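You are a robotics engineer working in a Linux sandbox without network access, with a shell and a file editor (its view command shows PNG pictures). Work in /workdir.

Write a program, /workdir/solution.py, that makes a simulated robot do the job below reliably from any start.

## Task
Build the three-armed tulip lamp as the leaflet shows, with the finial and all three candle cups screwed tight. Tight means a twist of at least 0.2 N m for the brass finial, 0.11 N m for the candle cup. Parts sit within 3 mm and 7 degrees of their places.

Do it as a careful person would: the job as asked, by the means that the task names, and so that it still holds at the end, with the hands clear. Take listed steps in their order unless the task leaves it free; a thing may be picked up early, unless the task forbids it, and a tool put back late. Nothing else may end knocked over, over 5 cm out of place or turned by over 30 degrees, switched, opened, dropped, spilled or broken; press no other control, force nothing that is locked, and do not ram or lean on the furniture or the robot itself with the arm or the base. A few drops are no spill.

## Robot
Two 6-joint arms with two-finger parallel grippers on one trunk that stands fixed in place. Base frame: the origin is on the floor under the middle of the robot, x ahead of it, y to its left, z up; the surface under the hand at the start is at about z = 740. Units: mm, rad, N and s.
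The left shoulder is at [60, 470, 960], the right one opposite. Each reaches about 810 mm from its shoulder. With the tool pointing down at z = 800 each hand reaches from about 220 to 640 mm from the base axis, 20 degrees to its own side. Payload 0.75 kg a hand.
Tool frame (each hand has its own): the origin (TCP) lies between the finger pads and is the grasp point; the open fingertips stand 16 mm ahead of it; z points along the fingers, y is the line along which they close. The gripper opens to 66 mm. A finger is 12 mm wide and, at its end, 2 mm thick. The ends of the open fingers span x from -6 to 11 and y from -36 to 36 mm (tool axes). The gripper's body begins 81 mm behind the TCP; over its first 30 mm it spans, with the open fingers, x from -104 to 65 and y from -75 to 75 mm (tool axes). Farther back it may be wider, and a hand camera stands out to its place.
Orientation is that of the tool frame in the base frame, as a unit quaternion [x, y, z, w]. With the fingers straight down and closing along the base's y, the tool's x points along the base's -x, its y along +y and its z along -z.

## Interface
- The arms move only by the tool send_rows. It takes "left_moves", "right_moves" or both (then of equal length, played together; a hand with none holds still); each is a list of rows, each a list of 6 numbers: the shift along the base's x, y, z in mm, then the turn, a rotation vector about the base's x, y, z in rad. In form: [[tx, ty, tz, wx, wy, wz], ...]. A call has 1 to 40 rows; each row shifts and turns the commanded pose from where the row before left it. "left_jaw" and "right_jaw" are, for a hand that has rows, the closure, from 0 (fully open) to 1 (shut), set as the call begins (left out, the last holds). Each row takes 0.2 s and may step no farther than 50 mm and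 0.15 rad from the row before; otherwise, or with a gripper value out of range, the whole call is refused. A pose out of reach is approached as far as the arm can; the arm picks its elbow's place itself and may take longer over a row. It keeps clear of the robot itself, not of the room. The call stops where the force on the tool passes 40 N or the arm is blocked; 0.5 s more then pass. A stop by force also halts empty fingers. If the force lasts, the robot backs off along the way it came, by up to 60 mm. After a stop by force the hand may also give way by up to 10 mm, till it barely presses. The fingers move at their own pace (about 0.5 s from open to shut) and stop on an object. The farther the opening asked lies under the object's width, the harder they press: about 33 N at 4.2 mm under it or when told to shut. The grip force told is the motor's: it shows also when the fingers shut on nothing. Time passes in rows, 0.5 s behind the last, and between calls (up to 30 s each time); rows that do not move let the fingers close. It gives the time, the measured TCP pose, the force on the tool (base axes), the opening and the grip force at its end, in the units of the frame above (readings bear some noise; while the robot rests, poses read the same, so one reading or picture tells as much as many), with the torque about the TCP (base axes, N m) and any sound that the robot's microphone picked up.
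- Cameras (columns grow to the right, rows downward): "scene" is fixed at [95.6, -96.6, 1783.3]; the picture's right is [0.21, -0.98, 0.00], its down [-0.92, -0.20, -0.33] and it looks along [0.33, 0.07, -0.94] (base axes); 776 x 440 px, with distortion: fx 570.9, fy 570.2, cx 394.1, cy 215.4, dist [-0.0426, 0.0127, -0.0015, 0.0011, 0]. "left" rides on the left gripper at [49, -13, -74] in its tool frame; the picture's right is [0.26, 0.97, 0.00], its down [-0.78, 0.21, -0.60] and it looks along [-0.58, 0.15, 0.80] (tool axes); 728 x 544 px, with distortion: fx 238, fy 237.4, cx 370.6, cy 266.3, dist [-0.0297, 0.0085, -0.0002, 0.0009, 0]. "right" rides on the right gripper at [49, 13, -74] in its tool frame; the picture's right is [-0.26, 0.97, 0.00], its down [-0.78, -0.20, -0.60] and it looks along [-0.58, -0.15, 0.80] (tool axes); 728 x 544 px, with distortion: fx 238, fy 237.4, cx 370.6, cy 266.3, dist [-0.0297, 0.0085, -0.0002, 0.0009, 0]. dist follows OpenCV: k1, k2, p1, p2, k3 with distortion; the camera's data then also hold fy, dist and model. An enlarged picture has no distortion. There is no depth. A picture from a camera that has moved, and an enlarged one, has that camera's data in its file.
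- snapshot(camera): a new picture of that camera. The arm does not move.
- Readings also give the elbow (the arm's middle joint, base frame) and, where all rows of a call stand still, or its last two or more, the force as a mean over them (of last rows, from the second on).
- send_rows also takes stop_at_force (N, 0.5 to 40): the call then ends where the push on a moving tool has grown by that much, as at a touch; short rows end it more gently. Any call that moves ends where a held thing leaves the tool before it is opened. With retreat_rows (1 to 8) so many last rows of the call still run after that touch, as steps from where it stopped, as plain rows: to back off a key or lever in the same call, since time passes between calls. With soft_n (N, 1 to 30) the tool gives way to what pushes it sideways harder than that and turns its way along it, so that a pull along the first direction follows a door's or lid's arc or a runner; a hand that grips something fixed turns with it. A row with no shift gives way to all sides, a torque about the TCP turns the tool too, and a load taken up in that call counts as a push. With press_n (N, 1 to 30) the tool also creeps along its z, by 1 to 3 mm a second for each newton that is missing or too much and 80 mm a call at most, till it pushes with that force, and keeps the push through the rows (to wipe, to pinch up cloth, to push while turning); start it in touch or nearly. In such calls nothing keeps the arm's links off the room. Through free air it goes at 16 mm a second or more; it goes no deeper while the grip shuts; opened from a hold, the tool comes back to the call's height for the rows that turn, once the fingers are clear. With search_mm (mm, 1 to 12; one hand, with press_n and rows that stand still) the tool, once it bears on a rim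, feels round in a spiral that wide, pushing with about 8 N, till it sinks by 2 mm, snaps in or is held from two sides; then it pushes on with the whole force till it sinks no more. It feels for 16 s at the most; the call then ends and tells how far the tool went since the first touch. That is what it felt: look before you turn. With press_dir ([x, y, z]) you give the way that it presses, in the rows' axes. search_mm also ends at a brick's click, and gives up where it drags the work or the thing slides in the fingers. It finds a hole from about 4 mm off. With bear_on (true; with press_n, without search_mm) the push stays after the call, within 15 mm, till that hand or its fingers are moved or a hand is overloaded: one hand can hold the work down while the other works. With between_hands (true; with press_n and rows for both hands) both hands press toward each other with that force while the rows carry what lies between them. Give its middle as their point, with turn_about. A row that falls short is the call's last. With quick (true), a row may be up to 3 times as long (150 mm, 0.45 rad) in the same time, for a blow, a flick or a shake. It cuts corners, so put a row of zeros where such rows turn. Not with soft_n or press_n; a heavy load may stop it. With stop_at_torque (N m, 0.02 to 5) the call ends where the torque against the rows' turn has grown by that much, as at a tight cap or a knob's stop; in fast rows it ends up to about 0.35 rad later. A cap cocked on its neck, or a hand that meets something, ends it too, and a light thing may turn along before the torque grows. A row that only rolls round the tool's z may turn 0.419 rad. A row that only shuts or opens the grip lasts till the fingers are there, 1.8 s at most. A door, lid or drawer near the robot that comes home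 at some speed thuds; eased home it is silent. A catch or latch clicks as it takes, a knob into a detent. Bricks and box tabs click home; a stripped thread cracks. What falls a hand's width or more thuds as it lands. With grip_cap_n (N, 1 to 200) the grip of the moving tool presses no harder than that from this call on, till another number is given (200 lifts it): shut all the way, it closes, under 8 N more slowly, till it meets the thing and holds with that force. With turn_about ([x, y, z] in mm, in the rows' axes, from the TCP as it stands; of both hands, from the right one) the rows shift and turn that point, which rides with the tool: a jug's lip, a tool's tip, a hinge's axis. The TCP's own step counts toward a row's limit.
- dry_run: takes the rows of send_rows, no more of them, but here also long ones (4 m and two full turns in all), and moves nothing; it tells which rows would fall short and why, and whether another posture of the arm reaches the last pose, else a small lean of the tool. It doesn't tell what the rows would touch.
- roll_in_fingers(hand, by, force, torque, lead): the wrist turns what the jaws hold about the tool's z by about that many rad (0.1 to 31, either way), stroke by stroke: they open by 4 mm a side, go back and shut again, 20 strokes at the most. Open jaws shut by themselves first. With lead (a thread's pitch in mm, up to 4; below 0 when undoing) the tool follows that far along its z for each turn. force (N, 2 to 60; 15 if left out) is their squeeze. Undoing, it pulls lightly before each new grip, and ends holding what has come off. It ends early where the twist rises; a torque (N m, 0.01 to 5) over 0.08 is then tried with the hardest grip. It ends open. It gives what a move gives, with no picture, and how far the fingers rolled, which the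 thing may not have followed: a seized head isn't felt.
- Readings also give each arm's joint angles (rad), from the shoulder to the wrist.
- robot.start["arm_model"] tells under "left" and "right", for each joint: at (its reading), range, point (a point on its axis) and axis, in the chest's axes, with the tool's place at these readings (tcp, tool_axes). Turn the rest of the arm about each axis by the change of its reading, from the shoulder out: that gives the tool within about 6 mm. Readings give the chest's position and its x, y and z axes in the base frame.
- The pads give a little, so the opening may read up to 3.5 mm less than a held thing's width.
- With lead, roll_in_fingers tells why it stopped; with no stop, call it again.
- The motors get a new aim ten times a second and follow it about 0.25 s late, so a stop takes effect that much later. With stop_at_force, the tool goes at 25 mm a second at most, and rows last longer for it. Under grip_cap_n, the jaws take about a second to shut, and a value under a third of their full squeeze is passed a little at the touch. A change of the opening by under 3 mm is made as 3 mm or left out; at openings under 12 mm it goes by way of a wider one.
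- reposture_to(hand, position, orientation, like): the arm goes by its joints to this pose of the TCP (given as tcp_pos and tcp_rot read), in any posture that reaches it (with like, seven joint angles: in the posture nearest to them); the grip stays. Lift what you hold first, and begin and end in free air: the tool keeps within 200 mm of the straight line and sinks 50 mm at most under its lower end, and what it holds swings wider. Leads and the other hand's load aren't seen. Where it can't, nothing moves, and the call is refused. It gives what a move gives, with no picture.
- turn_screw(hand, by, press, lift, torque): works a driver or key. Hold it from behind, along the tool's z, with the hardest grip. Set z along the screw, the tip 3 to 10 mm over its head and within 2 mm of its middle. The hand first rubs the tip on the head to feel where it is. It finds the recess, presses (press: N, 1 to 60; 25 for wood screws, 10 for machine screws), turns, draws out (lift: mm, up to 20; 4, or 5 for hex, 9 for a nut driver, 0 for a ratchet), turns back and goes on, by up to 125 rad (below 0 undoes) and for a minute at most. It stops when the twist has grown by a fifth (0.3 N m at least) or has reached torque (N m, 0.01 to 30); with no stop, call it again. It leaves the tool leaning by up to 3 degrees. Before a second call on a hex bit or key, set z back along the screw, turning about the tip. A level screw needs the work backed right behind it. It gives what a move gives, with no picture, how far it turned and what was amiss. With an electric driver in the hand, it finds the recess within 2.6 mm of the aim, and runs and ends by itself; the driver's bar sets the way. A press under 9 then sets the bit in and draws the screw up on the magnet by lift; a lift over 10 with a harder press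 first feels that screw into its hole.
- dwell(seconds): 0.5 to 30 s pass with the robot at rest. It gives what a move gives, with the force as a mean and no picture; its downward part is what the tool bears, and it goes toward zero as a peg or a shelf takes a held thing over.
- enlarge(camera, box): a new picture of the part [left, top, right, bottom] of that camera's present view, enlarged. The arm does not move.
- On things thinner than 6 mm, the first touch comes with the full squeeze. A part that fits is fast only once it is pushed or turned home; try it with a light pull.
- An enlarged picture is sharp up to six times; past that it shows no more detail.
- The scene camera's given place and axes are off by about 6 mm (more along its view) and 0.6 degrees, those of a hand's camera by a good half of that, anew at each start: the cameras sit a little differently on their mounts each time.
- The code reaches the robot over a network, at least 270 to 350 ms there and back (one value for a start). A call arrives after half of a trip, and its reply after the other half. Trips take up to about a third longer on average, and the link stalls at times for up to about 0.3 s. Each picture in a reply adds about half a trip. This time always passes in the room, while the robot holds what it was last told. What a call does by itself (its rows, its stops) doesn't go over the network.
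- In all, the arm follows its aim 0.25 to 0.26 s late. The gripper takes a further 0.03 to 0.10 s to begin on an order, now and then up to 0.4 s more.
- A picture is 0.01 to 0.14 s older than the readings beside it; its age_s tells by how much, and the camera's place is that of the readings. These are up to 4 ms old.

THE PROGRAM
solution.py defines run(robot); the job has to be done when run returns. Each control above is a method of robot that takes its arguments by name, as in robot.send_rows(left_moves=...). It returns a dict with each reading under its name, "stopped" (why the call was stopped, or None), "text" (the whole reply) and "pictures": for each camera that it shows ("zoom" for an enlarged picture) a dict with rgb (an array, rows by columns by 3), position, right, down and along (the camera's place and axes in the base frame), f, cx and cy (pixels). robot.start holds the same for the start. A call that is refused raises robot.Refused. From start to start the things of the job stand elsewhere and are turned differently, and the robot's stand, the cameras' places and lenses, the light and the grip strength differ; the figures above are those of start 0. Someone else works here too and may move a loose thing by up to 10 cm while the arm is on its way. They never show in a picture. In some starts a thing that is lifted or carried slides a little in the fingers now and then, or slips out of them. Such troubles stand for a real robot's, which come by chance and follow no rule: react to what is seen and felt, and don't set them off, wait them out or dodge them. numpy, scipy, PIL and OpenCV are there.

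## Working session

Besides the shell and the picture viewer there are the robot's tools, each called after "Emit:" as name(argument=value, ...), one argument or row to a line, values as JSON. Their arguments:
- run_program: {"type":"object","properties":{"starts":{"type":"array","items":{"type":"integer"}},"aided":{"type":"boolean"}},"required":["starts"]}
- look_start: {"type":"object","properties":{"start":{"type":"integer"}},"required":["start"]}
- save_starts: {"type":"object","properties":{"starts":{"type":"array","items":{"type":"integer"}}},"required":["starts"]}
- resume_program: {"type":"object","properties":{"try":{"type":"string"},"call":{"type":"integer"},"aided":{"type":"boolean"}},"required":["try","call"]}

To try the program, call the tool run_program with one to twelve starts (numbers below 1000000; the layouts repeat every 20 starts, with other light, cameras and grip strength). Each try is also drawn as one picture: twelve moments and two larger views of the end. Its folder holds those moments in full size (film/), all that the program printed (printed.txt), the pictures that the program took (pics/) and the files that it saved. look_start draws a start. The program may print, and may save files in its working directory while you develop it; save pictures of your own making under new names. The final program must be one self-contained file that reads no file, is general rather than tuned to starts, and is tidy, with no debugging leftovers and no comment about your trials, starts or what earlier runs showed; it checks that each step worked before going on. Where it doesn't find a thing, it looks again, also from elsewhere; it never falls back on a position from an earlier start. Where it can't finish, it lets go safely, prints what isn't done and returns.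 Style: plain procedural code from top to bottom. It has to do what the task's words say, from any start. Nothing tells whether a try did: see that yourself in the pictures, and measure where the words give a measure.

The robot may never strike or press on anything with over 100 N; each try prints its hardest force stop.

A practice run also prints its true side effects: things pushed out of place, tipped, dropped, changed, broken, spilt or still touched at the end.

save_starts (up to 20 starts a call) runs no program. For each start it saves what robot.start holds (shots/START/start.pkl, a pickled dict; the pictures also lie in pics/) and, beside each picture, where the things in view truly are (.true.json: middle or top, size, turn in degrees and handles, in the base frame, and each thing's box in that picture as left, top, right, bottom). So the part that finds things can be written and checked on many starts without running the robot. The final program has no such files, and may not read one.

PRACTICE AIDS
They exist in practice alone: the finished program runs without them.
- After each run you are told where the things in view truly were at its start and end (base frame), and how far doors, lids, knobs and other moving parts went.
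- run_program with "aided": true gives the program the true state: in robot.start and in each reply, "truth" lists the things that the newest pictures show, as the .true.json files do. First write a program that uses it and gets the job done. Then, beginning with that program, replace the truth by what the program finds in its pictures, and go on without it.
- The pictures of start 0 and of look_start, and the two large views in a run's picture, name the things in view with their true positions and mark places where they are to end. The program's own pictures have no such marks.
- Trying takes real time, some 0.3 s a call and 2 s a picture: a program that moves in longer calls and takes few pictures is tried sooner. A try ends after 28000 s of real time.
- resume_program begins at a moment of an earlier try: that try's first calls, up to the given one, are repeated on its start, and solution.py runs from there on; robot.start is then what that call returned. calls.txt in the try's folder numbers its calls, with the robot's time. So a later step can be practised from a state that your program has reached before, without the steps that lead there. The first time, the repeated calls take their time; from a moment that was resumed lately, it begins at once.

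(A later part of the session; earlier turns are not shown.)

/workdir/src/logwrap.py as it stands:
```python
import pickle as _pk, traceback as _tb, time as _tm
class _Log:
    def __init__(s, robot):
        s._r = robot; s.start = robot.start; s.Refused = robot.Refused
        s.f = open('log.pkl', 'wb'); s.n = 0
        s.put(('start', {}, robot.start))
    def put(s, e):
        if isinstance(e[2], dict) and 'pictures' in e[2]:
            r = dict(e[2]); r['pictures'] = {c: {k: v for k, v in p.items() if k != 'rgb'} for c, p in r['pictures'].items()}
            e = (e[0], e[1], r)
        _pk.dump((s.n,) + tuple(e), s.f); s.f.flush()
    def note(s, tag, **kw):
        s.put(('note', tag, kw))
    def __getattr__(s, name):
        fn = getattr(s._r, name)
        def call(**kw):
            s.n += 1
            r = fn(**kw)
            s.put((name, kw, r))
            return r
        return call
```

```bash
cd /workdir; cat > tools.py <<'E'
import pickle,glob,numpy as np,cv2,json,os
from scipy.spatial.transform import Rotation as Rot
np.set_printoptions(suppress=True,linewidth=220,precision=3)
def rundir(n):
    return glob.glob('/workdir/runs/%03d_*'%n)[0]
def load(n):
    L=[]
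    with open(rundir(n)+'/log.pkl','rb') as f:
        while True:
            try: L.append(pickle.load(f))
            except EOFError: break
    return L
def fk(m,q):
    R=np.eye(3);p=np.zeros(3)
    for i in range(7):
        a=np.array(m['axis'][i]);
        if not a.any(): continue
        a=a/np.linalg.norm(a)
        Ri=Rot.from_rotvec(a*(q[i]-m['at'][i])).as_matrix(); c=np.array(m['point'][i])
        p=p+R@(c-Ri@c); R=R@Ri
    return R@np.array(m['tcp'])+p+[0,0,960], R@np.array(m['tool_axes']).T
E
python3 - <<'E'
from tools import *
L=load(4)
m=L[0][3]['arm_model']['right']
cmd=np.array(L[0][3]['right_tcp_pos']+[0,0,0.])
for n,name,kw,r in L[1:-1]:
    if 'right_moves' in kw: cmd=cmd+np.sum(kw['right_moves'],0)
    p,R=fk(m,r['right_joint angles'])
    rv=(Rot.from_quat(r['right_tcp_rot'])*Rot.from_quat([0,1,0,0]).inv()).as_rotvec()
    if n<46 or 85<=n<125 or 125<=n<140 or 173<n<190: print(n,r['t'],cmd,r['right_tcp_pos'],np.round(p-r['right_tcp_pos'],1),np.round(rv*1000),np.round(np.array(r['right_joint angles'])*1000)[[0,1,3,4,5,6]],r['right_ft_force'])
print(L[3][3]['text'])
print(L[3][3]['right_joint angles'],L[3][3]['right_tcp_rot'])
E
```

```text
1 2.3 [ 375.2 -343.4  899.3    0.     0.     0. ] [373.9, -342.2, 897.1] [-0.1  0.2 -0.4] [-8. 26.  4.] [ 386.   98. 2021.    3. 1052.  380.] [12.6, 5.1, -2.0]
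2 3.6 [ 375.2 -343.4  899.3    0.     0.     0. ] [373.6, -343.2, 896.7] [ 0.3 -0.2  0.2] [-8. 26.  2.] [ 382.   96. 2023.    3. 1051.  379.] [11.8, 5.9, -1.9]
3 7.4 [ 375.2 -343.4  899.3    0.     0.     0. ] [373.2, -343.6, 896.7] [0.2 0.  0.1] [-8. 26.  2.] [ 382.   94. 2026.    3. 1049.  379.] [10.3, 5.4, -2.8]
4 18.2 [ 375.2 -343.4  899.3    0.     0.     0. ] [372.8, -344.0, 897.5] [ 0.1 -0.5 -0.7] [-8. 24.  0.] [ 380.   91. 2030.    3. 1047.  379.] [7.0, 2.8, -2.1]
5 19.3 [ 376.7 -343.4  899.3    0.     0.     0. ] [372.9, -343.9, 897.7] [-0.1  0.  -0.2] [-8. 24.  2.] [ 382.   89. 2030.    3. 1047.  377.] [1.9, 2.3, -3.4]
6 20.3 [ 378.2 -343.4  899.3    0.     0.     0. ] [373.7, -343.9, 898.1] [ 0.3 -0.2  0.4] [-4. 22.  2.] [ 380.   89. 2026.    3. 1049.  375.] [-5.4, -1.2, -3.6]
7 21.4 [ 379.7 -343.4  899.3    0.     0.     0. ] [375.1, -344.0, 899.0] [-0.  -0.   0.2] [-4. 18.  2.] [ 379.   89. 2023.    3. 1049.  375.] [-6.4, -0.8, -3.6]
8 22.4 [ 381.2 -343.4  899.3    0.     0.     0. ] [377.0, -343.4, 900.4] [-0.3  0.   0.1] [-2. 14.  2.] [ 379.   89. 2018.    3. 1049.  374.] [-8.3, -3.3, -1.8]
9 23.4 [ 382.7 -343.4  899.3    0.     0.     0. ] [379.7, -343.7, 902.4] [-0.2 -0.  -0.1] [0. 8. 2.] [ 375.   89. 2011.    3. 1049.  370.] [-9.3, -2.6, -2.0]
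10 24.5 [ 384.2 -343.4  899.3    0.     0.     0. ] [380.8, -343.2, 903.0] [ 0.2 -0.3  0.3] [2. 6. 2.] [ 374.   89. 2007.    3. 1049.  370.] [-10.7, -3.7, -3.0]
11 25.5 [ 385.7 -343.4  899.3    0.     0.     0. ] [382.7, -343.6, 903.5] [0.2 0.1 0.3] [2. 4. 4.] [ 372.   93. 2000.    3. 1051.  367.] [-11.4, -3.1, -1.6]
12 26.5 [ 387.2 -343.4  899.3    0.     0.     0. ] [384.1, -343.1, 904.4] [-0.3 -0.1 -0.4] [2. 4. 2.] [ 372.   96. 1995.    3. 1054.  367.] [-11.6, -3.9, -0.6]
13 27.6 [ 388.7 -343.4  899.3    0.     0.     0. ] [385.8, -343.4, 903.7] [ 0.6 -0.3  0.4] [2. 4. 4.] [ 368.  101. 1988.    3. 1054.  363.] [-11.5, -3.3, -1.4]
14 28.6 [ 390.2 -343.4  899.3    0.     0.     0. ] [386.7, -343.2, 904.1] [ 0.5 -0.2  0.3] [2. 2. 4.] [ 368.  103. 1984.    3. 1056.  363.] [-11.0, -3.6, -1.7]
15 29.7 [ 388.7 -343.4  899.3    0.     0.     0. ] [386.9, -343.2, 904.2] [ 0.3 -0.2  0.2] [2. 2. 4.] [ 368.  103. 1984.    3. 1056.  363.] [-6.9, -1.8, 1.1]
16 30.7 [ 387.2 -343.4  899.3    0.     0.     0. ] [387.0, -343.3, 904.1] [ 0.2 -0.1  0.3] [2. 2. 2.] [ 368.  103. 1984.    3. 1056.  363.] [1.6, 1.2, 2.6]
17 31.7 [ 385.7 -343.4  899.3    0.     0.     0. ] [386.4, -343.5, 903.6] [ 0.1 -0.1  0.3] [2. 4. 2.] [ 368.  103. 1986.    3. 1056.  363.] [5.2, 0.6, 2.4]
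18 32.8 [ 384.2 -343.4  899.3    0.     0.     0. ] [384.6, -344.2, 902.3] [ 0.3 -0.   0.3] [0. 8. 4.] [ 368.  103. 1991.    3. 1056.  363.] [7.7, 2.2, 1.5]
19 33.8 [ 382.7 -343.4  899.3    0.     0.     0. ] [382.7, -344.1, 901.2] [-0.  -0.3 -0.1] [-2. 14.  4.] [ 370.  103. 1997.    3. 1056.  365.] [7.9, 2.2, 2.2]
20 34.9 [ 381.2 -343.4  899.3    0.     0.     0. ] [381.0, -343.9, 899.9] [ 0.2 -0.3 -0.1] [-4. 18.  4.] [ 372.  103. 2002.    3. 1054.  367.] [10.4, 3.2, 0.0]
21 36.0 [ 379.7 -343.4  899.3    0.     0.     0. ] [379.6, -344.3, 898.9] [-0.1 -0.5 -0.4] [-6. 20.  4.] [ 372.  103. 2007.    3. 1054.  367.] [10.4, 3.3, -0.3]
22 37.0 [ 378.2 -343.4  899.3    0.     0.     0. ] [378.0, -344.4, 897.6] [-0.  -0.3 -0.3] [-6. 24.  4.] [ 374.  103. 2012.    3. 1052.  368.] [12.8, 3.7, -0.9]
23 38.0 [ 376.7 -343.4  899.3    0.     0.     0. ] [376.3, -344.5, 896.5] [-0.6  0.  -0.1] [-6. 26.  2.] [ 377.  101. 2018.    3. 1052.  370.] [13.7, 3.7, -1.6]
24 39.0 [ 375.2 -343.4  899.3    0.     0.     0. ] [374.5, -344.4, 896.6] [-0.2  0.1  0.3] [-6. 28.  2.] [ 379.   96. 2023.    3. 1051.  372.] [12.4, 4.3, -1.2]
25 40.1 [ 373.7 -343.4  899.3    0.     0.     0. ] [373.3, -344.2, 896.5] [ 0.5 -0.3  0.3] [-6. 28.  2.] [ 379.   94. 2026.    3. 1049.  374.] [13.0, 4.9, -1.9]
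26 41.2 [ 372.2 -343.4  899.3    0.     0.     0. ] [371.7, -344.1, 896.7] [ 0.1 -0.2  0. ] [-8. 26.  2.] [ 382.   89. 2033.    3. 1047.  377.] [13.1, 4.0, -2.1]
27 42.2 [ 370.7 -343.4  899.3    0.     0.     0. ] [369.9, -344.0, 897.1] [-0.1 -0.3 -0.2] [-8. 26.  2.] [ 384.   84. 2039.    3. 1047.  379.] [12.8, 4.2, -1.5]
28 43.2 [ 369.2 -343.4  899.3    0.     0.     0. ] [368.3, -343.8, 897.5] [ 0.3 -0.3 -0.2] [-8. 26.  2.] [ 386.   79. 2044.    3. 1045.  380.] [12.7, 4.7, -2.1]
29 44.3 [ 367.7 -343.4  899.3    0.     0.     0. ] [366.7, -344.5, 896.6] [-0.3 -0.5 -0.2] [-8. 26.  4.] [ 386.   75. 2053.    3. 1042.  380.] [12.2, 3.6, -1.5]
30 45.4 [ 366.2 -343.4  899.3    0.     0.     0. ] [365.1, -344.1, 897.3] [ 0.2 -0.3 -0. ] [-8. 24.  4.] [ 389.   70. 2056.    3. 1042.  382.] [12.9, 3.9, -2.1]
31 46.4 [ 364.7 -343.4  899.3    0.     0.     0. ] [363.5, -343.8, 896.8] [ 0.5 -0.4  0.5] [-8. 26.  4.] [ 391.   66. 2061.    3. 1040.  386.] [12.7, 4.5, -2.5]
32 47.5 [ 363.2 -343.4  899.3    0.     0.     0. ] [363.1, -343.9, 897.1] [ 0.3 -0.5  0. ] [-6. 24.  4.] [ 391.   65. 2063.    3. 1040.  386.] [12.1, 4.6, -1.3]
33 48.5 [ 361.7 -343.4  899.3    0.     0.     0. ] [361.7, -344.6, 897.4] [-0.4  0.4 -0.7] [-6. 24.  4.] [ 393.   61. 2070.    5. 1038.  386.] [12.0, 3.8, -2.6]
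34 49.5 [ 360.2 -343.4  899.3    0.     0.     0. ] [359.9, -344.5, 897.2] [0.8 0.4 0.4] [-6. 24.  4.] [ 394.   56. 2073.    5. 1037.  387.] [13.6, 4.9, -1.6]
35 50.6 [ 361.7 -343.4  899.3    0.     0.     0. ] [359.7, -344.5, 897.2] [ 0.3  0.1 -0.1] [-6. 24.  4.] [ 394.   56. 2075.    5. 1037.  387.] [8.0, 2.6, -4.3]
36 51.6 [ 363.2 -343.4  899.3    0.     0.     0. ] [359.7, -344.4, 897.4] [ 0.3 -0.  -0.3] [-6. 24.  4.] [ 394.   56. 2075.    5. 1037.  387.] [2.2, 0.7, -3.8]
37 52.7 [ 364.7 -343.4  899.3    0.     0.     0. ] [360.0, -344.2, 897.7] [ 0.8 -0.3 -0.1] [-6. 24.  4.] [ 394.   56. 2073.    3. 1037.  387.] [-2.0, -0.7, -4.3]
38 53.8 [ 366.2 -343.4  899.3    0.     0.     0. ] [361.7, -343.9, 898.8] [ 0.2 -0.1  0.2] [-4. 18.  4.] [ 394.   54. 2070.    3. 1037.  387.] [-4.0, 0.0, -5.0]
39 54.9 [ 367.7 -343.4  899.3    0.     0.     0. ] [363.6, -343.1, 900.3] [-0.1 -0.6 -0.1] [-2. 14.  2.] [ 393.   54. 2065.    3. 1038.  387.] [-6.5, -1.1, -3.7]
40 55.9 [ 369.2 -343.4  899.3    0.     0.     0. ] [365.0, -343.6, 901.0] [ 0.1 -0.2  0.3] [-2. 12.  2.] [ 391.   54. 2061.    3. 1038.  386.] [-7.2, -1.9, -3.0]
41 57.0 [ 370.7 -343.4  899.3    0.     0.     0. ] [367.0, -342.8, 902.7] [ 0.4 -0.   0.4] [2. 8. 2.] [ 391.   54. 2054.    3. 1038.  386.] [-9.8, -2.3, -2.4]
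42 58.0 [ 372.2 -343.4  899.3    0.     0.     0. ] [369.4, -343.6, 904.4] [ 0.4 -0.  -0.2] [4. 2. 2.] [ 386.   56. 2047.    3. 1040.  380.] [-9.9, -3.5, -0.8]
43 59.1 [ 373.7 -343.4  899.3    0.     0.     0. ] [370.7, -343.2, 904.0] [-0.1 -0.1 -0. ] [4. 2. 2.] [ 386.   59. 2044.    3. 1040.  380.] [-10.4, -3.5, -0.6]
44 60.1 [ 375.2 -343.4  899.3    0.     0.     0. ] [371.9, -343.6, 904.6] [-0.2  0.  -0. ] [4. 2. 2.] [ 384.   61. 2039.    3. 1044.  379.] [-10.6, -3.5, -0.5]
45 61.2 [ 375.2 -341.9  899.3    0.     0.     0. ] [372.6, -343.3, 903.9] [ 0.4 -0.5  0. ] [2. 4. 2.] [ 382.   66. 2035.    3. 1044.  379.] [-10.7, -4.7, -1.2]
85 103.8 [ 375.2 -343.4  900.8    0.     0.     0. ] [371.8, -345.2, 900.2] [ 0.3 -0.4  0.2] [-2. 16.  2.] [ 377.   75. 2037.    5. 1045.  372.] [-5.3, -3.1, -5.7]
86 104.8 [ 375.2 -343.4  902.3    0.     0.     0. ] [371.9, -345.1, 901.4] [-0.   0.2  0. ] [-4. 18.  2.] [ 379.   75. 2033.    5. 1052.  374.] [-5.7, -2.3, -5.0]
87 105.9 [ 375.2 -343.4  903.8    0.     0.     0. ] [371.9, -345.0, 901.9] [0.2 0.2 0.3] [-4. 20.  2.] [ 379.   75. 2030.    5. 1056.  374.] [-4.6, -2.4, -5.4]
88 107.0 [ 375.2 -343.4  905.3    0.     0.     0. ] [371.7, -345.1, 902.4] [0.2 0.2 0.3] [-6. 22.  2.] [ 379.   75. 2028.    5. 1061.  374.] [-3.4, -1.2, -5.9]
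89 108.1 [ 375.2 -343.4  906.8    0.     0.     0. ] [371.7, -345.1, 903.2] [-0.1  0.1  0.1] [-6. 24.  2.] [ 379.   75. 2026.    5. 1066.  374.] [-2.0, -2.0, -7.1]
90 109.1 [ 375.2 -343.4  908.3    0.     0.     0. ] [371.6, -345.1, 904.1] [-0.1  0.  -0. ] [-8. 26.  2.] [ 379.   75. 2023.    5. 1072.  374.] [-0.9, -1.4, -7.9]
91 110.2 [ 375.2 -343.4  909.8    0.     0.     0. ] [372.1, -344.8, 905.8] [-0.3 -0.2 -0.4] [-8. 28.  2.] [ 379.   75. 2018.    5. 1079.  374.] [-1.7, -1.0, -8.1]
92 111.3 [ 375.2 -343.4  911.3    0.     0.     0. ] [371.6, -345.0, 906.2] [-0.  -0.   0.4] [-8. 30.  2.] [ 379.   73. 2016.    5. 1084.  374.] [0.2, 0.2, -8.6]
93 112.3 [ 375.2 -343.4  912.8    0.     0.     0. ] [371.6, -345.1, 907.4] [-0.3 -0.  -0.3] [-8. 32.  2.] [ 379.   73. 2014.    5. 1089.  374.] [1.6, -1.8, -8.6]
94 113.3 [ 375.2 -343.4  914.3    0.     0.     0. ] [372.2, -344.6, 908.3] [-0.  -0.2  0.1] [-8. 32.  2.] [ 379.   73. 2009.    5. 1093.  374.] [0.6, -0.5, -8.3]
95 114.3 [ 375.2 -343.4  912.8    0.     0.     0. ] [372.4, -344.5, 908.7] [-0.2 -0.3  0.1] [-6. 30.  2.] [ 379.   72. 2009.    5. 1093.  374.] [3.1, 0.6, -5.7]
96 115.3 [ 375.2 -343.4  911.3    0.     0.     0. ] [373.0, -344.3, 908.9] [-0.  -0.2 -0.2] [-6. 26.  2.] [ 379.   72. 2009.    5. 1089.  374.] [7.7, 2.8, -1.3]
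97 116.4 [ 375.2 -343.4  909.8    0.     0.     0. ] [373.9, -344.0, 909.2] [-0.5  0.1 -0.5] [-6. 22.  2.] [ 380.   72. 2009.    5. 1086.  374.] [5.8, 1.5, -1.6]
98 117.4 [ 375.2 -343.4  908.3    0.     0.     0. ] [374.7, -343.8, 909.1] [ 0.   0.4 -0.4] [-4. 18.  2.] [ 380.   72. 2009.    5. 1079.  374.] [8.5, 2.9, 1.1]
99 118.4 [ 375.2 -343.4  906.8    0.     0.     0. ] [375.2, -343.5, 909.0] [-0.3  0.2 -0.2] [-2. 14.  4.] [ 380.   70. 2011.    5. 1075.  374.] [8.1, 2.6, 1.9]
100 119.5 [ 375.2 -343.4  905.3    0.     0.     0. ] [375.1, -343.3, 908.3] [-0.2 -0.1 -0.2] [ 0. 12.  4.] [ 380.   70. 2014.    5. 1070.  374.] [5.2, 1.5, 1.6]
101 120.5 [ 375.2 -343.4  903.8    0.     0.     0. ] [375.6, -343.2, 907.9] [0.2 0.2 0.1] [2. 6. 4.] [ 380.   70. 2014.    5. 1065.  374.] [5.0, 0.8, 3.0]
102 121.6 [ 375.2 -343.4  902.3    0.     0.     0. ] [375.5, -343.1, 907.1] [ 0.1  0.  -0.1] [2. 6. 4.] [ 380.   70. 2018.    5. 1059.  374.] [5.7, 2.4, 3.4]
103 122.6 [ 375.2 -343.4  900.8    0.     0.     0. ] [375.0, -343.1, 906.0] [0.6 0.  0.2] [2. 6. 4.] [ 380.   70. 2021.    5. 1054.  374.] [5.5, 1.7, 4.9]
104 123.6 [ 375.2 -343.4  899.3    0.     0.     0. ] [374.8, -343.4, 905.3] [ 0.   0.  -0.1] [2. 4. 4.] [ 380.   70. 2025.    5. 1051.  374.] [3.2, 1.8, 3.5]
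105 124.7 [ 375.2 -343.4  897.8    0.     0.     0. ] [375.0, -343.3, 904.5] [-0.  -0.  -0.1] [4. 2. 4.] [ 380.   70. 2028.    5. 1045.  374.] [4.2, 0.8, 4.7]
106 125.7 [ 375.2 -343.4  896.3    0.     0.     0. ] [375.4, -343.3, 904.0] [ 0.2  0.2 -0.1] [ 6. -2.  4.] [ 380.   70. 2030.    5. 1038.  374.] [2.2, -0.1, 6.0]
107 126.8 [ 375.2 -343.4  894.8    0.     0.     0. ] [375.8, -342.8, 902.9] [-0.  -0.2 -0.2] [ 6. -4.  4.] [ 380.   72. 2032.    5. 1033.  374.] [1.9, 0.4, 6.2]
108 127.8 [ 375.2 -343.4  893.3    0.     0.     0. ] [375.8, -342.9, 901.8] [ 0.4  0.  -0.1] [ 6. -4.  4.] [ 380.   75. 2032.    5. 1030.  374.] [0.5, 0.5, 5.9]
109 128.9 [ 375.2 -343.4  891.8    0.     0.     0. ] [376.0, -342.9, 900.3] [ 0.  -0.  -0.1] [ 6. -4.  4.] [ 380.   77. 2035.    5. 1025.  374.] [1.0, 0.2, 6.3]
110 129.9 [ 375.2 -343.4  890.3    0.     0.     0. ] [375.4, -343.1, 899.0] [ 0.  -0.1  0.2] [ 6. -4.  4.] [ 380.   77. 2039.    5. 1021.  374.] [0.5, 0.2, 5.6]
111 131.0 [ 375.2 -343.4  888.8    0.     0.     0. ] [375.8, -342.9, 897.4] [-0.  -0.1 -0.2] [ 6. -4.  4.] [ 380.   82. 2040.    5. 1016.  374.] [0.7, 0.7, 6.6]
112 132.0 [ 375.2 -343.4  887.3    0.     0.     0. ] [376.1, -342.9, 895.6] [-0.3 -0.1 -0.2] [ 6. -4.  4.] [ 380.   86. 2042.    5. 1011.  374.] [1.1, 0.6, 6.0]
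113 133.0 [ 375.2 -343.4  885.8    0.     0.     0. ] [375.8, -342.9, 894.4] [-0.1 -0.2 -0.4] [ 6. -4.  4.] [ 380.   87. 2046.    5. 1004.  374.] [1.6, 1.1, 6.2]
114 134.1 [ 375.2 -343.4  884.3    0.     0.     0. ] [375.5, -343.2, 892.4] [-0.2 -0.   0.2] [ 6. -4.  4.] [ 380.   89. 2049.    5. 1000.  374.] [2.4, 0.7, 5.5]
115 135.1 [ 375.2 -343.4  885.8    0.     0.     0. ] [375.2, -343.3, 891.9] [-0.3 -0.1 -0.5] [ 6. -2.  4.] [ 380.   91. 2051.    5.  998.  374.] [-2.1, -1.0, 2.1]
116 136.2 [ 375.2 -343.4  887.3    0.     0.     0. ] [374.7, -343.3, 891.9] [-0.2 -0.2 -0.5] [4. 0. 4.] [ 380.   91. 2051.    5. 1000.  374.] [-1.6, -0.4, 1.7]
117 137.3 [ 375.2 -343.4  888.8    0.     0.     0. ] [373.7, -343.9, 891.9] [-0.1 -0.  -0.5] [2. 6. 2.] [ 380.   91. 2051.    5. 1005.  374.] [-2.0, -0.1, -1.2]
118 138.4 [ 375.2 -343.4  890.3    0.     0.     0. ] [372.7, -344.3, 891.7] [0.3 0.1 0.2] [ 0. 10.  2.] [ 380.   91. 2049.    5. 1012.  374.] [-5.3, -1.8, -2.6]
119 139.4 [ 375.2 -343.4  891.8    0.     0.     0. ] [372.1, -344.5, 892.1] [-0.3 -0.1 -0.2] [-2. 14.  2.] [ 380.   91. 2049.    5. 1018.  374.] [-5.8, -2.4, -4.6]
120 140.4 [ 375.2 -343.4  893.3    0.     0.     0. ] [371.9, -344.8, 892.8] [-0.4  0.1 -0.1] [-4. 18.  2.] [ 380.   91. 2046.    5. 1025.  374.] [-5.1, -2.8, -4.6]
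121 141.6 [ 375.2 -343.4  894.8    0.     0.     0. ] [371.9, -344.8, 893.3] [-0.2  0.1 -0.1] [-4. 20.  2.] [ 380.   91. 2044.    5. 1028.  374.] [-4.4, -1.5, -5.5]
122 142.6 [ 375.2 -343.4  896.3    0.     0.     0. ] [371.7, -344.5, 894.2] [ 0.1 -0.1 -0.5] [-6. 20.  2.] [ 380.   91. 2042.    5. 1031.  374.] [-4.4, -1.1, -5.4]
123 143.7 [ 375.2 -343.4  897.8    0.     0.     0. ] [371.7, -344.7, 894.7] [-0.   0.  -0.2] [-6. 24.  2.] [ 380.   91. 2039.    5. 1037.  374.] [-2.5, -0.7, -7.5]
124 144.9 [ 375.2 -343.4  899.3    0.     0.     0. ] [371.6, -344.8, 895.1] [-0.1  0.1 -0.6] [-6. 24.  2.] [ 380.   91. 2039.    5. 1038.  374.] [-1.6, -0.8, -6.8]
125 145.9 [ 375.2  -343.4   899.3     0.01    0.      0.  ] [371.5, -344.1, 895.5] [0.1 0.4 0.2] [ 4. 28.  4.] [ 377.   89. 2037.   16. 1040.  365.] [2.7, 2.4, -5.2]
126 146.9 [ 375.2  -343.4   899.3     0.02    0.      0.  ] [371.1, -343.6, 895.8] [ 0.5 -0.1 -0.1] [12. 32.  4.] [ 372.   89. 2037.   26. 1040.  354.] [2.6, 2.2, -4.5]
127 147.9 [ 375.2  -343.4   899.3     0.03    0.      0.  ] [372.7, -343.0, 896.0] [0.3 0.1 0.4] [24. 26.  4.] [ 367.   87. 2037.   37. 1033.  342.] [10.0, 5.3, -2.1]
128 149.0 [ 375.2  -343.4   899.3     0.04    0.      0.  ] [372.8, -343.0, 896.1] [0.3 0.1 0.4] [36. 28.  4.] [ 361.   87. 2037.   49. 1033.  328.] [8.2, 4.8, -2.8]
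129 150.0 [ 375.2  -343.4   899.3     0.05    0.      0.  ] [373.8, -342.6, 896.5] [ 0.2 -0.3  0.3] [46. 22.  6.] [ 354.   84. 2040.   61. 1025.  316.] [11.9, 5.3, -1.9]
130 151.1 [ 375.2  -343.4   899.3     0.06    0.      0.  ] [373.8, -342.5, 896.7] [-0.  -0.3 -0.3] [56. 24.  6.] [ 349.   84. 2042.   72. 1023.  304.] [11.4, 4.9, -2.2]
131 152.2 [ 375.2  -343.4   899.3     0.05    0.      0.  ] [374.0, -343.4, 896.6] [ 0.2 -0.7 -0.2] [52. 24.  2.] [ 347.   84. 2042.   68. 1023.  309.] [10.9, 3.6, -3.1]
132 153.3 [ 375.2  -343.4   899.3     0.04    0.      0.  ] [373.8, -345.1, 896.7] [0.3 0.2 0.2] [38. 20.  2.] [ 353.   82. 2042.   52. 1025.  323.] [4.2, 0.1, -4.3]
133 154.3 [ 375.2  -343.4   899.3     0.03    0.      0.  ] [373.1, -344.7, 896.8] [ 0.2 -0.3  0. ] [26. 20.  2.] [ 361.   82. 2042.   37. 1028.  340.] [4.6, 0.6, -4.0]
134 155.4 [ 375.2  -343.4   899.3     0.02    0.      0.  ] [372.4, -344.8, 897.2] [-0.3  0.1 -0.4] [22. 22.  0.] [ 365.   82. 2042.   33. 1033.  346.] [-0.2, -1.5, -6.8]
135 156.5 [ 375.2  -343.4   899.3     0.01    0.      0.  ] [372.0, -345.2, 897.5] [0.2 0.1 0.5] [10. 20.  0.] [ 370.   80. 2040.   21. 1037.  360.] [-1.9, -2.1, -6.0]
136 157.6 [ 375.2 -343.4  899.3   -0.     0.     0. ] [372.4, -345.5, 898.2] [ 0.1 -0.2  0.5] [-2. 18.  0.] [ 375.   80. 2037.    7. 1042.  372.] [-4.5, -2.9, -4.7]
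137 158.7 [ 375.2  -343.4   899.3    -0.01    0.      0.  ] [372.2, -345.2, 898.4] [ 0.2 -0.3  0.3] [-10.  14.  -2.] [ 382.   80. 2037.   -5. 1042.  386.] [-2.8, -1.5, -4.9]
138 159.7 [ 375.2  -343.4   899.3    -0.02    0.      0.  ] [372.4, -345.2, 898.6] [-0.5 -0.1  0.1] [-12.  14.   0.] [ 384.   80. 2037.   -7. 1044.  387.] [-1.8, -1.2, -4.4]
139 160.8 [ 375.2  -343.4   899.3    -0.03    0.      0.  ] [371.8, -344.5, 900.4] [ 0.1 -0.6  0.2] [-24.  16.   0.] [ 391.   80. 2030.  -19. 1056.  400.] [-5.9, -2.9, -3.1]
174 197.9 [ 375.2  -343.4   899.3    -0.     -0.      0.02] [372.5, -344.2, 904.1] [-0.3  0.1 -0.3] [ 6.  8. 22.] [ 379.   65. 2037.    9. 1045.  349.] [-4.9, -1.4, 0.6]
175 198.9 [ 375.2  -343.4   899.3    -0.     -0.      0.03] [373.0, -344.4, 904.8] [ 0.2  0.4 -0. ] [ 6.  6. 26.] [ 379.   65. 2033.    7. 1047.  347.] [-11.2, -5.3, -1.9]
176 200.0 [ 375.2  -343.4   899.3    -0.     -0.      0.04] [373.2, -344.3, 904.8] [ 0.   0.3 -0. ] [ 6.  6. 36.] [ 379.   65. 2033.    7. 1047.  337.] [-6.9, -3.7, 0.1]
177 201.0 [ 375.2  -343.4   899.3    -0.     -0.      0.05] [373.3, -344.2, 904.9] [ 0.2  0.3 -0.2] [ 6.  6. 48.] [ 379.   66. 2032.    7. 1047.  326.] [-6.9, -3.7, 0.4]
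178 202.0 [ 375.2  -343.4   899.3    -0.     -0.      0.06] [373.4, -344.1, 905.0] [ 0.1  0.2 -0.3] [ 6.  4. 58.] [ 379.   66. 2032.    7. 1047.  316.] [-7.9, -2.4, -0.5]
179 203.1 [ 375.2  -343.4   899.3    -0.     -0.      0.05] [373.5, -344.1, 905.0] [ 0.   0.2 -0.3] [ 6.  4. 52.] [ 379.   66. 2032.    7. 1047.  323.] [-6.3, -5.3, 0.7]
180 204.2 [ 375.2  -343.4   899.3    -0.     -0.      0.04] [373.8, -343.9, 904.9] [0.4 0.3 0.3] [ 6.  4. 46.] [ 379.   66. 2030.    7. 1047.  330.] [-7.1, -2.8, -0.5]
181 205.2 [ 375.2  -343.4   899.3    -0.     -0.      0.03] [374.0, -343.8, 904.9] [0.2 0.2 0.3] [ 6.  4. 36.] [ 379.   66. 2030.    7. 1047.  337.] [-7.5, -3.5, -1.4]
182 206.2 [ 375.2  -343.4   899.3    -0.     -0.      0.02] [374.1, -343.8, 905.0] [0.1 0.1 0.2] [ 4.  4. 22.] [ 379.   66. 2030.    7. 1047.  353.] [-7.5, -3.7, -0.2]
183 207.3 [ 375.2  -343.4   899.3    -0.     -0.      0.01] [374.2, -343.7, 905.0] [-0.4 -0.1  0.2] [ 6.  4. 16.] [ 379.   66. 2030.    7. 1049.  358.] [-2.7, -1.8, 0.3]
184 208.3 [ 375.2 -343.4  899.3   -0.    -0.    -0. ] [374.1, -343.7, 905.0] [-0.4 -0.1 -0.4] [ 4.  4. 10.] [ 379.   68. 2030.    7. 1049.  365.] [-2.5, -1.0, 1.1]
185 209.4 [ 375.2  -343.4   899.3    -0.     -0.     -0.01] [374.1, -343.7, 904.9] [-0.4 -0.1 -0.3] [ 4.  6. -6.] [ 379.   68. 2030.    7. 1049.  380.] [-2.4, -0.7, 0.5]
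186 210.4 [ 375.2  -343.4   899.3    -0.     -0.     -0.02] [374.1, -343.8, 904.9] [-0.4 -0.  -0.3] [  4.   6. -12.] [ 379.   68. 2030.    7. 1049.  386.] [-2.2, -0.5, 0.9]
187 211.6 [ 375.2  -343.4   899.3    -0.     -0.     -0.03] [374.8, -343.8, 904.7] [-0.1  0.  -0.1] [  4.   2. -28.] [ 379.   68. 2030.    5. 1044.  403.] [1.1, -0.5, 3.0]
188 212.6 [ 375.2  -343.4   899.3    -0.     -0.     -0.04] [374.7, -343.8, 904.7] [ 0.   0.  -0.1] [  4.   2. -36.] [ 379.   68. 2030.    5. 1044.  412.] [-2.5, -3.0, 1.1]
189 213.7 [ 375.2  -343.4   899.3    -0.     -0.     -0.05] [374.7, -343.7, 904.7] [ 0.  -0.1 -0.1] [  4.   2. -46.] [ 379.   68. 2030.    5. 1044.  421.] [-3.5, -2.0, 1.0]
t: 7.4
left_tcp_pos: [312.9, 166.7, 1052.9]
left_tcp_rot: [0.001, 1.0, 0.005, -0.004]
left_ft_force: [-1.2, 0.1, 0.5]
left_mean force: [-0.08, -0.08, 0.38]
left_wrist_torque: [-0.02, -0.01, 0.03]
left_grip_width: 66.0
left_grip_force: 0.1
left_joint angles: [0.876, 0.129, 0.0, 1.433, 0.0, 1.593, 0.874]
left_elbow: [122.0, 395.0, 1250.0]
right_tcp_pos: [373.2, -343.6, 896.7]
right_tcp_rot: [-0.001, 1.0, -0.004, -0.013]
right_ft_force: [10.3, 5.4, -2.8]
right_mean force: [11.25, 5.32, -1.97]
right_wrist_torque: [-0.16, 0.2, 0.02]
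right_grip_width: 66.0
right_grip_force: 0.0
right_joint angles: [0.382, 0.094, 0.0, 2.026, 0.003, 1.049, 0.379]
right_elbow: [140.8, -437.0, 1252.9]
chest position: [0.1, -0.2, 960.2]
chest axes: [[1.0, 0.0, 0.0], [0.0, 1.0, 0.0], [0.0, 0.0, 1.0]]
[0.382, 0.094, 0.0, 2.026, 0.003, 1.049, 0.379] [-0.001, 1.0, -0.004, -0.013]
```

```bash
cd /workdir; cat >> tools.py <<'E'
J6=[0,1,3,4,5,6]
class Kin:
    def __init__(s,m):
        s.at=np.array(m['at'])[J6]; s.pt=np.array(m['point'])[J6]+[0,0,960]; a=np.array(m['axis'])[J6]; s.ax=a/np.linalg.norm(a,axis=1)[:,None]
        s.tcp=np.array(m['tcp'])+[0,0,960]; s.R0=Rot.from_matrix(np.array(m['tool_axes']).T).as_matrix()
    def fk(s,q):
        R=np.eye(3);p=np.zeros(3);A=[];C=[]
        for i in range(6):
            A.append(R@s.ax[i]);C.append(R@s.pt[i]+p)
            Ri=cv2.Rodrigues(s.ax[i]*(q[i]-s.at[i]))[0]
            p=p+R@(s.pt[i]-Ri@s.pt[i]);R=R@Ri
        P=R@s.tcp+p;A=np.array(A);C=np.array(C)
        return P,R@s.R0,np.vstack([np.cross(A,P-C).T,A.T])
    def ik(s,P,R,q):
        q=np.array(q,float)
        for it in range(30):
            p,r,J=s.fk(q)
            e=np.r_[P-p,Rot.from_matrix(R@r.T).as_rotvec()]
            dq=np.linalg.solve(J,e); q+=dq*min(1,0.3/max(1e-9,abs(dq).max()))
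            if abs(dq).max()<1e-7: break
        return q
E
python3 - <<'E'
from tools import *
import matplotlib; matplotlib.use('Agg'); import matplotlib.pyplot as plt
L=load(4)
K=Kin(L[0][3]['arm_model']['right'])
P=K.tcp.copy();R=K.R0.copy();q=K.at
D=[];T=[]
for n,name,kw,r in L[1:-1]:
    for row in kw.get('right_moves',[]):
        P=P+row[:3];R=Rot.from_rotvec(row[3:]).as_matrix()@R
    qc=K.ik(P,R,q); q=np.array(r['right_joint angles'])[J6]
    J=K.fk(q)[2]
    tau=J.T@np.r_[np.array(r['right_ft_force'])/1000,r['right_wrist_torque']]
    D.append(np.r_[qc,q]);T.append(tau)
D=np.array(D);T=np.array(T)
f,a=plt.subplots(6,2,figsize=(14,11))
for j in range(6):
    a[j,0].plot((D[:,j]-D[:,6+j])*1000,'.-');a[j,0].grid()
    a[j,1].plot((D[:,j]-D[:,6+j])*1000,T[:,j],'.');a[j,1].grid()
    print(j,np.polyfit(D[:,j]-D[:,6+j],T[:,j],1))
plt.tight_layout();plt.savefig('v/p.png',dpi=80)
E
```

```text
Traceback (most recent call last):
  File "<stdin>", line 2, in <module>
ModuleNotFoundError: No module named 'matplotlib'
```

```bash
cd /workdir; pip list 2>/dev/null; which gcc g++ cc; cat >> tools.py <<'E'
def plot(series,fn,w=1300,h=150):
    """series: list of panels; each panel a list of (x,y) or y arrays"""
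    cols=[(200,0,0),(0,0,220),(0,150,0),(0,140,200),(160,0,160),(90,90,90)]
    out=[]
    for pn in series:
        im=np.full((h,w,3),255,np.uint8)
        pn=[(np.arange(len(s)),np.asarray(s,float)) if not isinstance(s,tuple) else (np.asarray(s[0],float),np.asarray(s[1],float)) for s in pn]
        xs=np.concatenate([s[0] for s in pn]);ys=np.concatenate([s[1] for s in pn])
        x0,x1,y0,y1=np.nanmin(xs),np.nanmax(xs),np.nanmin(ys),np.nanmax(ys)+1e-9
        X=lambda x:(60+(x-x0)/(x1-x0+1e-9)*(w-70)).astype(int);Y=lambda y:(h-12-(y-y0)/(y1-y0)*(h-24)).astype(int)
        for v in np.linspace(y0,y1,5):
            yy=int(Y(np.array(v)));cv2.line(im,(60,yy),(w,yy),(220,220,220));cv2.putText(im,'%.3g'%v,(0,yy+4),0,0.4,(0,0,0))
        for v in np.linspace(x0,x1,11):
            xx=int(X(np.array(v)));cv2.line(im,(xx,0),(xx,h),(220,220,220));cv2.putText(im,'%.4g'%v,(xx-10,h-1),0,0.35,(0,0,0))
        for s,c in zip(pn,cols):
            ok=np.isfinite(s[1]);pts=np.c_[X(s[0][ok]),Y(s[1][ok])].astype(np.int32)
            cv2.polylines(im,[pts],False,c,1)
            for p in pts: cv2.circle(im,tuple(map(int,p)),1,c,-1)
        out.append(im)
    cv2.imwrite(fn,np.vstack(out))
E
python3 - <<'E'
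from tools import *
L=load(4)
K=Kin(L[0][3]['arm_model']['right'])
P=K.tcp.copy();R=K.R0.copy();q=K.at
D=[];T=[]
for n,name,kw,r in L[1:-1]:
    for row in kw.get('right_moves',[]):
        P=P+row[:3];R=Rot.from_rotvec(row[3:]).as_matrix()@R
    qc=K.ik(P,R,q); q=np.array(r['right_joint angles'])[J6]
    J=K.fk(q)[2]
    tau=J.T@np.r_[np.array(r['right_ft_force'])/1000,r['right_wrist_torque']]
    D.append(np.r_[qc,q]);T.append(tau)
D=np.array(D);T=np.array(T)
for j in range(6):
    print(j,np.polyfit(D[:,j]-D[:,6+j],T[:,j],1),np.corrcoef(D[:,j]-D[:,6+j],T[:,j])[0,1])
plot([[(D[:,j]-D[:,6+j])*1000] for j in range(6)],'v/p.png',h=130)
E
```

```text
0 [-70.462   0.198] -0.6963687896146339
1 [-19.607   0.464] -0.2331968416143571
2 [-422.597   -1.147] -0.9286269882738584
3 [9.494 0.052] 0.1478586391690102
4 [249.854   1.463] 0.6596752010975999
5 [-3.72   0.018] -0.42086643560884085which: no gcc in (/usr/local/sbin:/usr/local/bin:/usr/sbin:/usr/bin:/sbin:/bin)
which: no g++ in (/usr/local/sbin:/usr/local/bin:/usr/sbin:/usr/bin:/sbin:/bin)
which: no cc in (/usr/local/sbin:/usr/local/bin:/usr/sbin:/usr/bin:/sbin:/bin)
```

View /workdir/v/p.png

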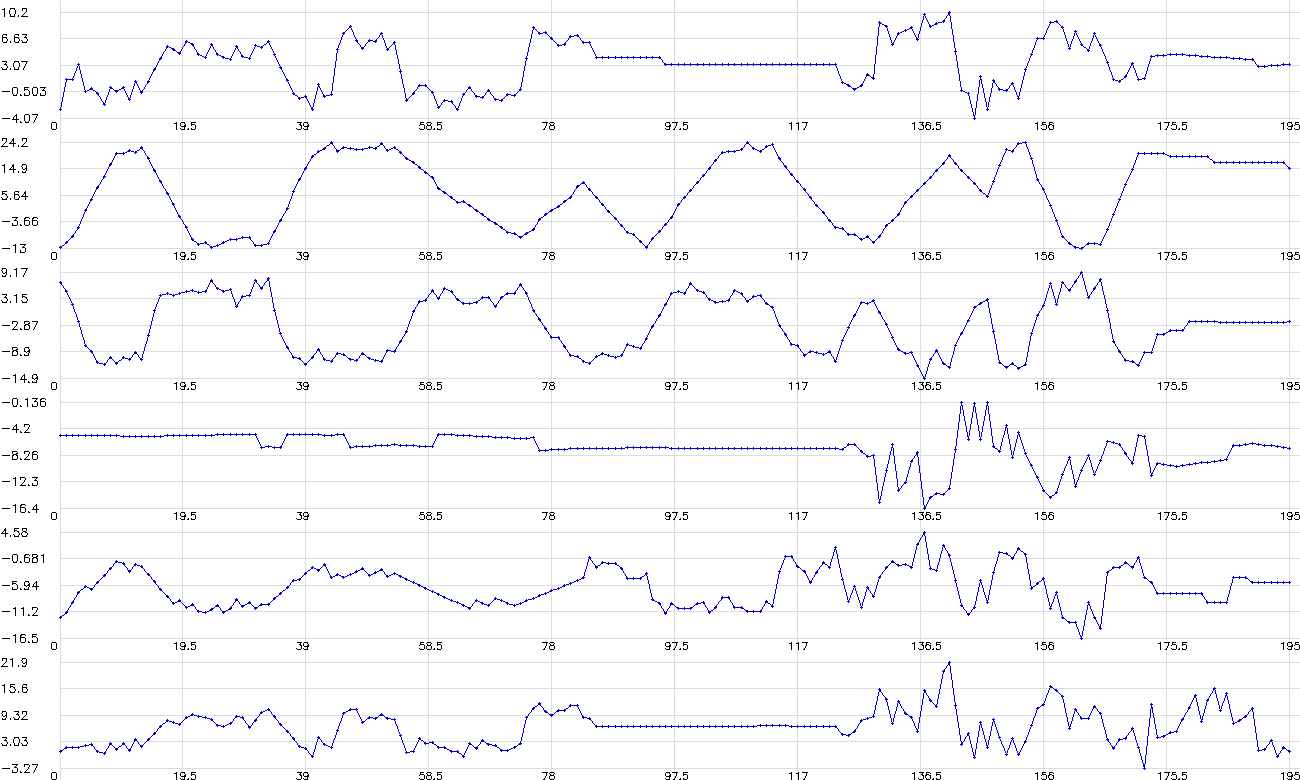

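```bash
cd /workdir; python3 - <<'E'
from tools import *
L=load(4)
K=Kin(L[0][3]['arm_model']['right'])
P=K.tcp.copy();R=Rot.from_quat([0,1,0,0]).as_matrix();q=K.at
D=[];T=[]
for n,name,kw,r in L[1:-1]:
    for row in kw.get('right_moves',[]):
        P=P+row[:3];R=Rot.from_rotvec(row[3:]).as_matrix()@R
    qc=K.ik(P,R,q); q=np.array(r['right_joint angles'])[J6]
    J=K.fk(q)[2]
    tau=J.T@np.r_[np.array(r['right_ft_force'])/1000,r['right_wrist_torque']]
    D.append(np.r_[qc,q]);T.append(tau)
D=np.array(D);T=np.array(T)
pl=[]
for j in range(6):
    e=(D[:,j]-D[:,6+j])*1000
    k=e.std()/T[:,j].std()
    print(j,e.mean(),T[:,j].mean(),T[:,j].std(),k)
    pl.append([e,-T[:,j]*k])
plot(pl,'v/p.png',h=130)
E
```

```text
0 1.916718220922915 -0.026812938535717517 0.30469864022931864 9.912710635189665
1 1.0401661290989823 0.33074110466261497 1.0016460617968375 11.89162033507211
2 4.704501121590601 0.08029299870480366 2.854687465048357 2.1931258601095247
3 -4.6984639319427055 -0.016565267687201707 0.15799744865432597 15.56913322056593
4 -18.106920952150944 -0.12307380827633517 1.4170071354189493 2.633144938872059
5 6.613700352359421 -0.005396519966477065 0.036277152423944824 113.74466808275623
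```

View /workdir/v/p.png

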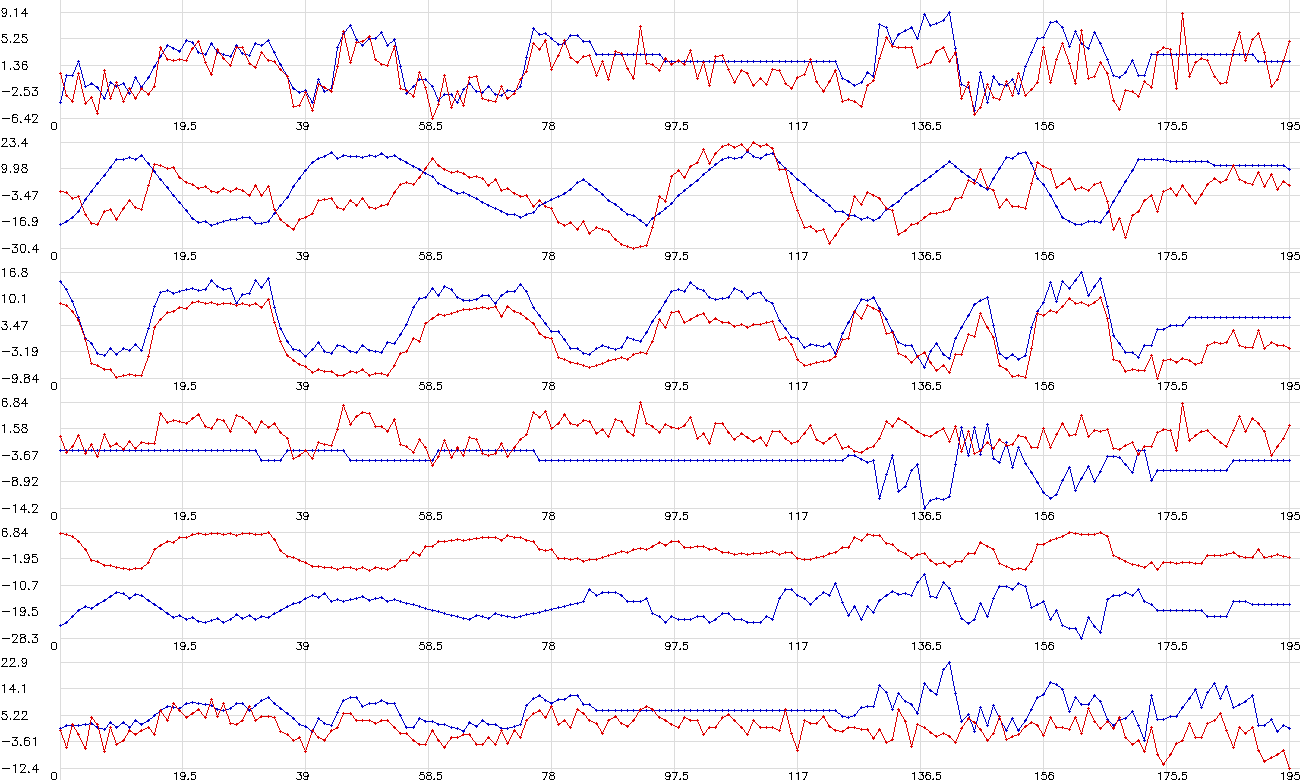

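```bash
cd /workdir; cat > src/base0.py <<'E'
import numpy as np, cv2
from scipy.spatial.transform import Rotation as Rot
J6=[0,1,3,4,5,6]
DEAD=np.array([0.0035,0.0165,0.008,0.004,0.004,0.005])
def rv2m(v): return cv2.Rodrigues(np.asarray(v,float))[0]
def m2rv(R): return Rot.from_matrix(R).as_rotvec()
def down(yaw,tilt=0.0):
    """fingers down; the camera looks toward azimuth yaw; tilt leans the fingers toward it"""
    return rv2m([0,0,yaw])@rv2m([0,-tilt,0])@np.diag([-1.,1,-1])
class Arm:
    def __init__(s,robot,side):
        s.robot=robot;s.side=side
        m=robot.start['arm_model'][side];c=np.array([0,0,960.])
        s.at=np.array(m['at'])[J6]; s.pt=np.array(m['point'])[J6]+c; a=np.array(m['axis'])[J6]; s.ax=a/np.linalg.norm(a,axis=1)[:,None]
        s.tcp=np.array(m['tcp'])+c; s.R0=Rot.from_matrix(np.array(m['tool_axes']).T).as_matrix()
        s.Pc=s.tcp.copy();s.Rc=s.R0.copy();s.off=np.zeros(6)
        s.cam=np.array([49,-13 if side=='left' else 13,-74.])
        s.read(robot.start)
    def fk(s,q):
        R=np.eye(3);p=np.zeros(3);A=[];C=[]
        for i in range(6):
            A.append(R@s.ax[i]);C.append(R@s.pt[i]+p)
            Ri=rv2m(s.ax[i]*(q[i]-s.at[i]))
            p=p+R@(s.pt[i]-Ri@s.pt[i]);R=R@Ri
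        P=R@s.tcp+p;A=np.array(A);C=np.array(C)
        return P,R@s.R0,np.vstack([np.cross(A,P-C).T,A.T])
    def ik(s,P,R,q):
        q=np.array(q,float)
        for it in range(40):
            p,r,J=s.fk(q)
            e=np.r_[P-p,m2rv(R@r.T)]
            dq=np.linalg.solve(J,e); q+=dq*min(1,0.3/max(1e-9,abs(dq).max()))
            if abs(dq).max()<1e-6: break
        return q
    def read(s,r):
        s.r=r
        s.P=np.array(r[s.side+'_tcp_pos']);s.R=Rot.from_quat(r[s.side+'_tcp_rot']).as_matrix()
        q=np.array(r[s.side+'_joint angles'])[J6]
        p,R,J=s.fk(q)
        W=np.r_[[1/0.12]*3,[1/0.0007]*3]
        A=np.vstack([J*W[:,None],np.eye(6)/0.0006]);b=np.r_[np.r_[s.P-p,m2rv(s.R@R.T)]*W,np.zeros(6)]
        s.q=q+np.linalg.lstsq(A,b,rcond=None)[0]
        s.width=r[s.side+'_grip_width']
    def send(s,poses,**kw):
        rows=[]
        for P,R in poses:
            rows.append([float(v) for v in np.r_[P-s.Pc,m2rv(R@s.Rc.T)]]);s.Pc=P;s.Rc=R
        if 'jaw' in kw: kw[s.side+'_jaw']=kw.pop('jaw')
        r=s.robot.send_rows(**{s.side+'_moves':rows},**kw)
        s.read(r)
        if r['stopped']: print('STOPPED',r['stopped'])
        return r
    def move(s,P,R,step=30,turn=0.11,hold=1,**kw):
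        P=np.array(P,float)
        w=m2rv(R@s.R.T)
        n=int(max(1,np.ceil(np.linalg.norm(P-s.P)/step),np.ceil(np.linalg.norm(w)/turn)))
        q=s.q;poses=[];sg=np.zeros(6)
        for i in range(1,n+1):
            qn=s.ik(s.P+(P-s.P)*i/n,rv2m(w*i/n)@s.R,q)
            d=qn-q;sg=np.where(abs(d)>2e-4,np.sign(d),sg);q=qn
            poses.append(s.fk(q+s.off+sg*DEAD)[:2])
        qc=q+s.off+sg*DEAD;q0=s.q
        poses+=[poses[-1]]*hold
        while poses:
            r=s.send(poses[:40],**kw);poses=poses[40:]
        moved=abs(s.q-q0)>0.002
        s.err=q-s.q
        s.off=s.off+np.where(moved,0.7*s.err,0.4*s.err)
        return r
    def goto(s,P,R,tol=0.5,n=4,**kw):
        for i in range(n):
            s.move(P,R,**kw)
            e=np.linalg.norm(s.P-P)
            print(s.side,'goto',i,np.round(s.P-P,1),np.round(m2rv(R@s.R.T)*1000),'err',np.round(s.err*1000,1),'off',np.round(s.off*1000,1))
            if e<tol: break
    def jaw(s,width,**kw):
        return s.send([(s.Pc,s.Rc)]*3,jaw=float(np.clip(1-width/66,0,1)),**kw)
    def snap(s):
        return s.robot.snapshot(camera=s.side)['pictures'][s.side]
    def zoom(s,u,v,z):
        w,h=364/z,272/z
        u=np.clip(u,w,728-w);v=np.clip(v,h,544-h)
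        return s.robot.enlarge(camera=s.side,box=[int(u-w),int(v-h),int(u+w),int(v+h)])['pictures']['zoom']
def proj(p,X):
    d=np.asarray(X,float)-p['position']
    return np.array([p['cx']+p['f']*(d@p['right'])/(d@p['along']),p['cy']+p['f']*(d@p['down'])/(d@p['along'])])
def view(arm,X,yaw,tilt,dist,el,z=3,snap=True):
    R=down(yaw,tilt)
    C=np.array(X,float)-dist*np.array([np.cos(el)*np.cos(yaw),np.cos(el)*np.sin(yaw),-np.sin(el)])
    P=C-R@(arm.cam*[1,0,1])
    hi=max(P[2],arm.P[2],890)
    arm.move([arm.P[0],arm.P[1],hi],arm.R)
    arm.move([P[0],P[1],hi],R)
    arm.goto(P,R)
    p=arm.snap()
    u,v=proj(p,X)
    arm.zoom(u,v,z)
E
cat > src/exp2.py <<'E'
def run(robot):
    robot=_Log(robot)
    L=Arm(robot,'left');R=Arm(robot,'right')
    d=np.radians
    view(R,[266,-463,764],d(0),0,150,d(58),3)
    view(R,[286,-383,756],d(20),0,150,d(58),2.5)
    view(R,[220,-253,754],d(60),0,170,d(62),3)
    view(R,[390,-103,800],d(45),0,240,d(55),1.5)
    view(R,[390,-103,810],d(45),d(20),220,d(25),1.8)
    view(R,[496,-455,790],d(0),d(20),200,d(30),2)
    view(L,[260,165,782],d(-60),0,170,d(58),2)
    view(L,[437,309,746],d(-20),0,150,d(58),2.5)
    view(L,[530,240,780],d(-20),d(20),170,d(30),2)
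    view(L,[370,165,782],d(-20),d(0),190,d(50),2)
E
cat src/logwrap.py src/base0.py src/exp2.py > solution.py
```

```text
(no output)
```

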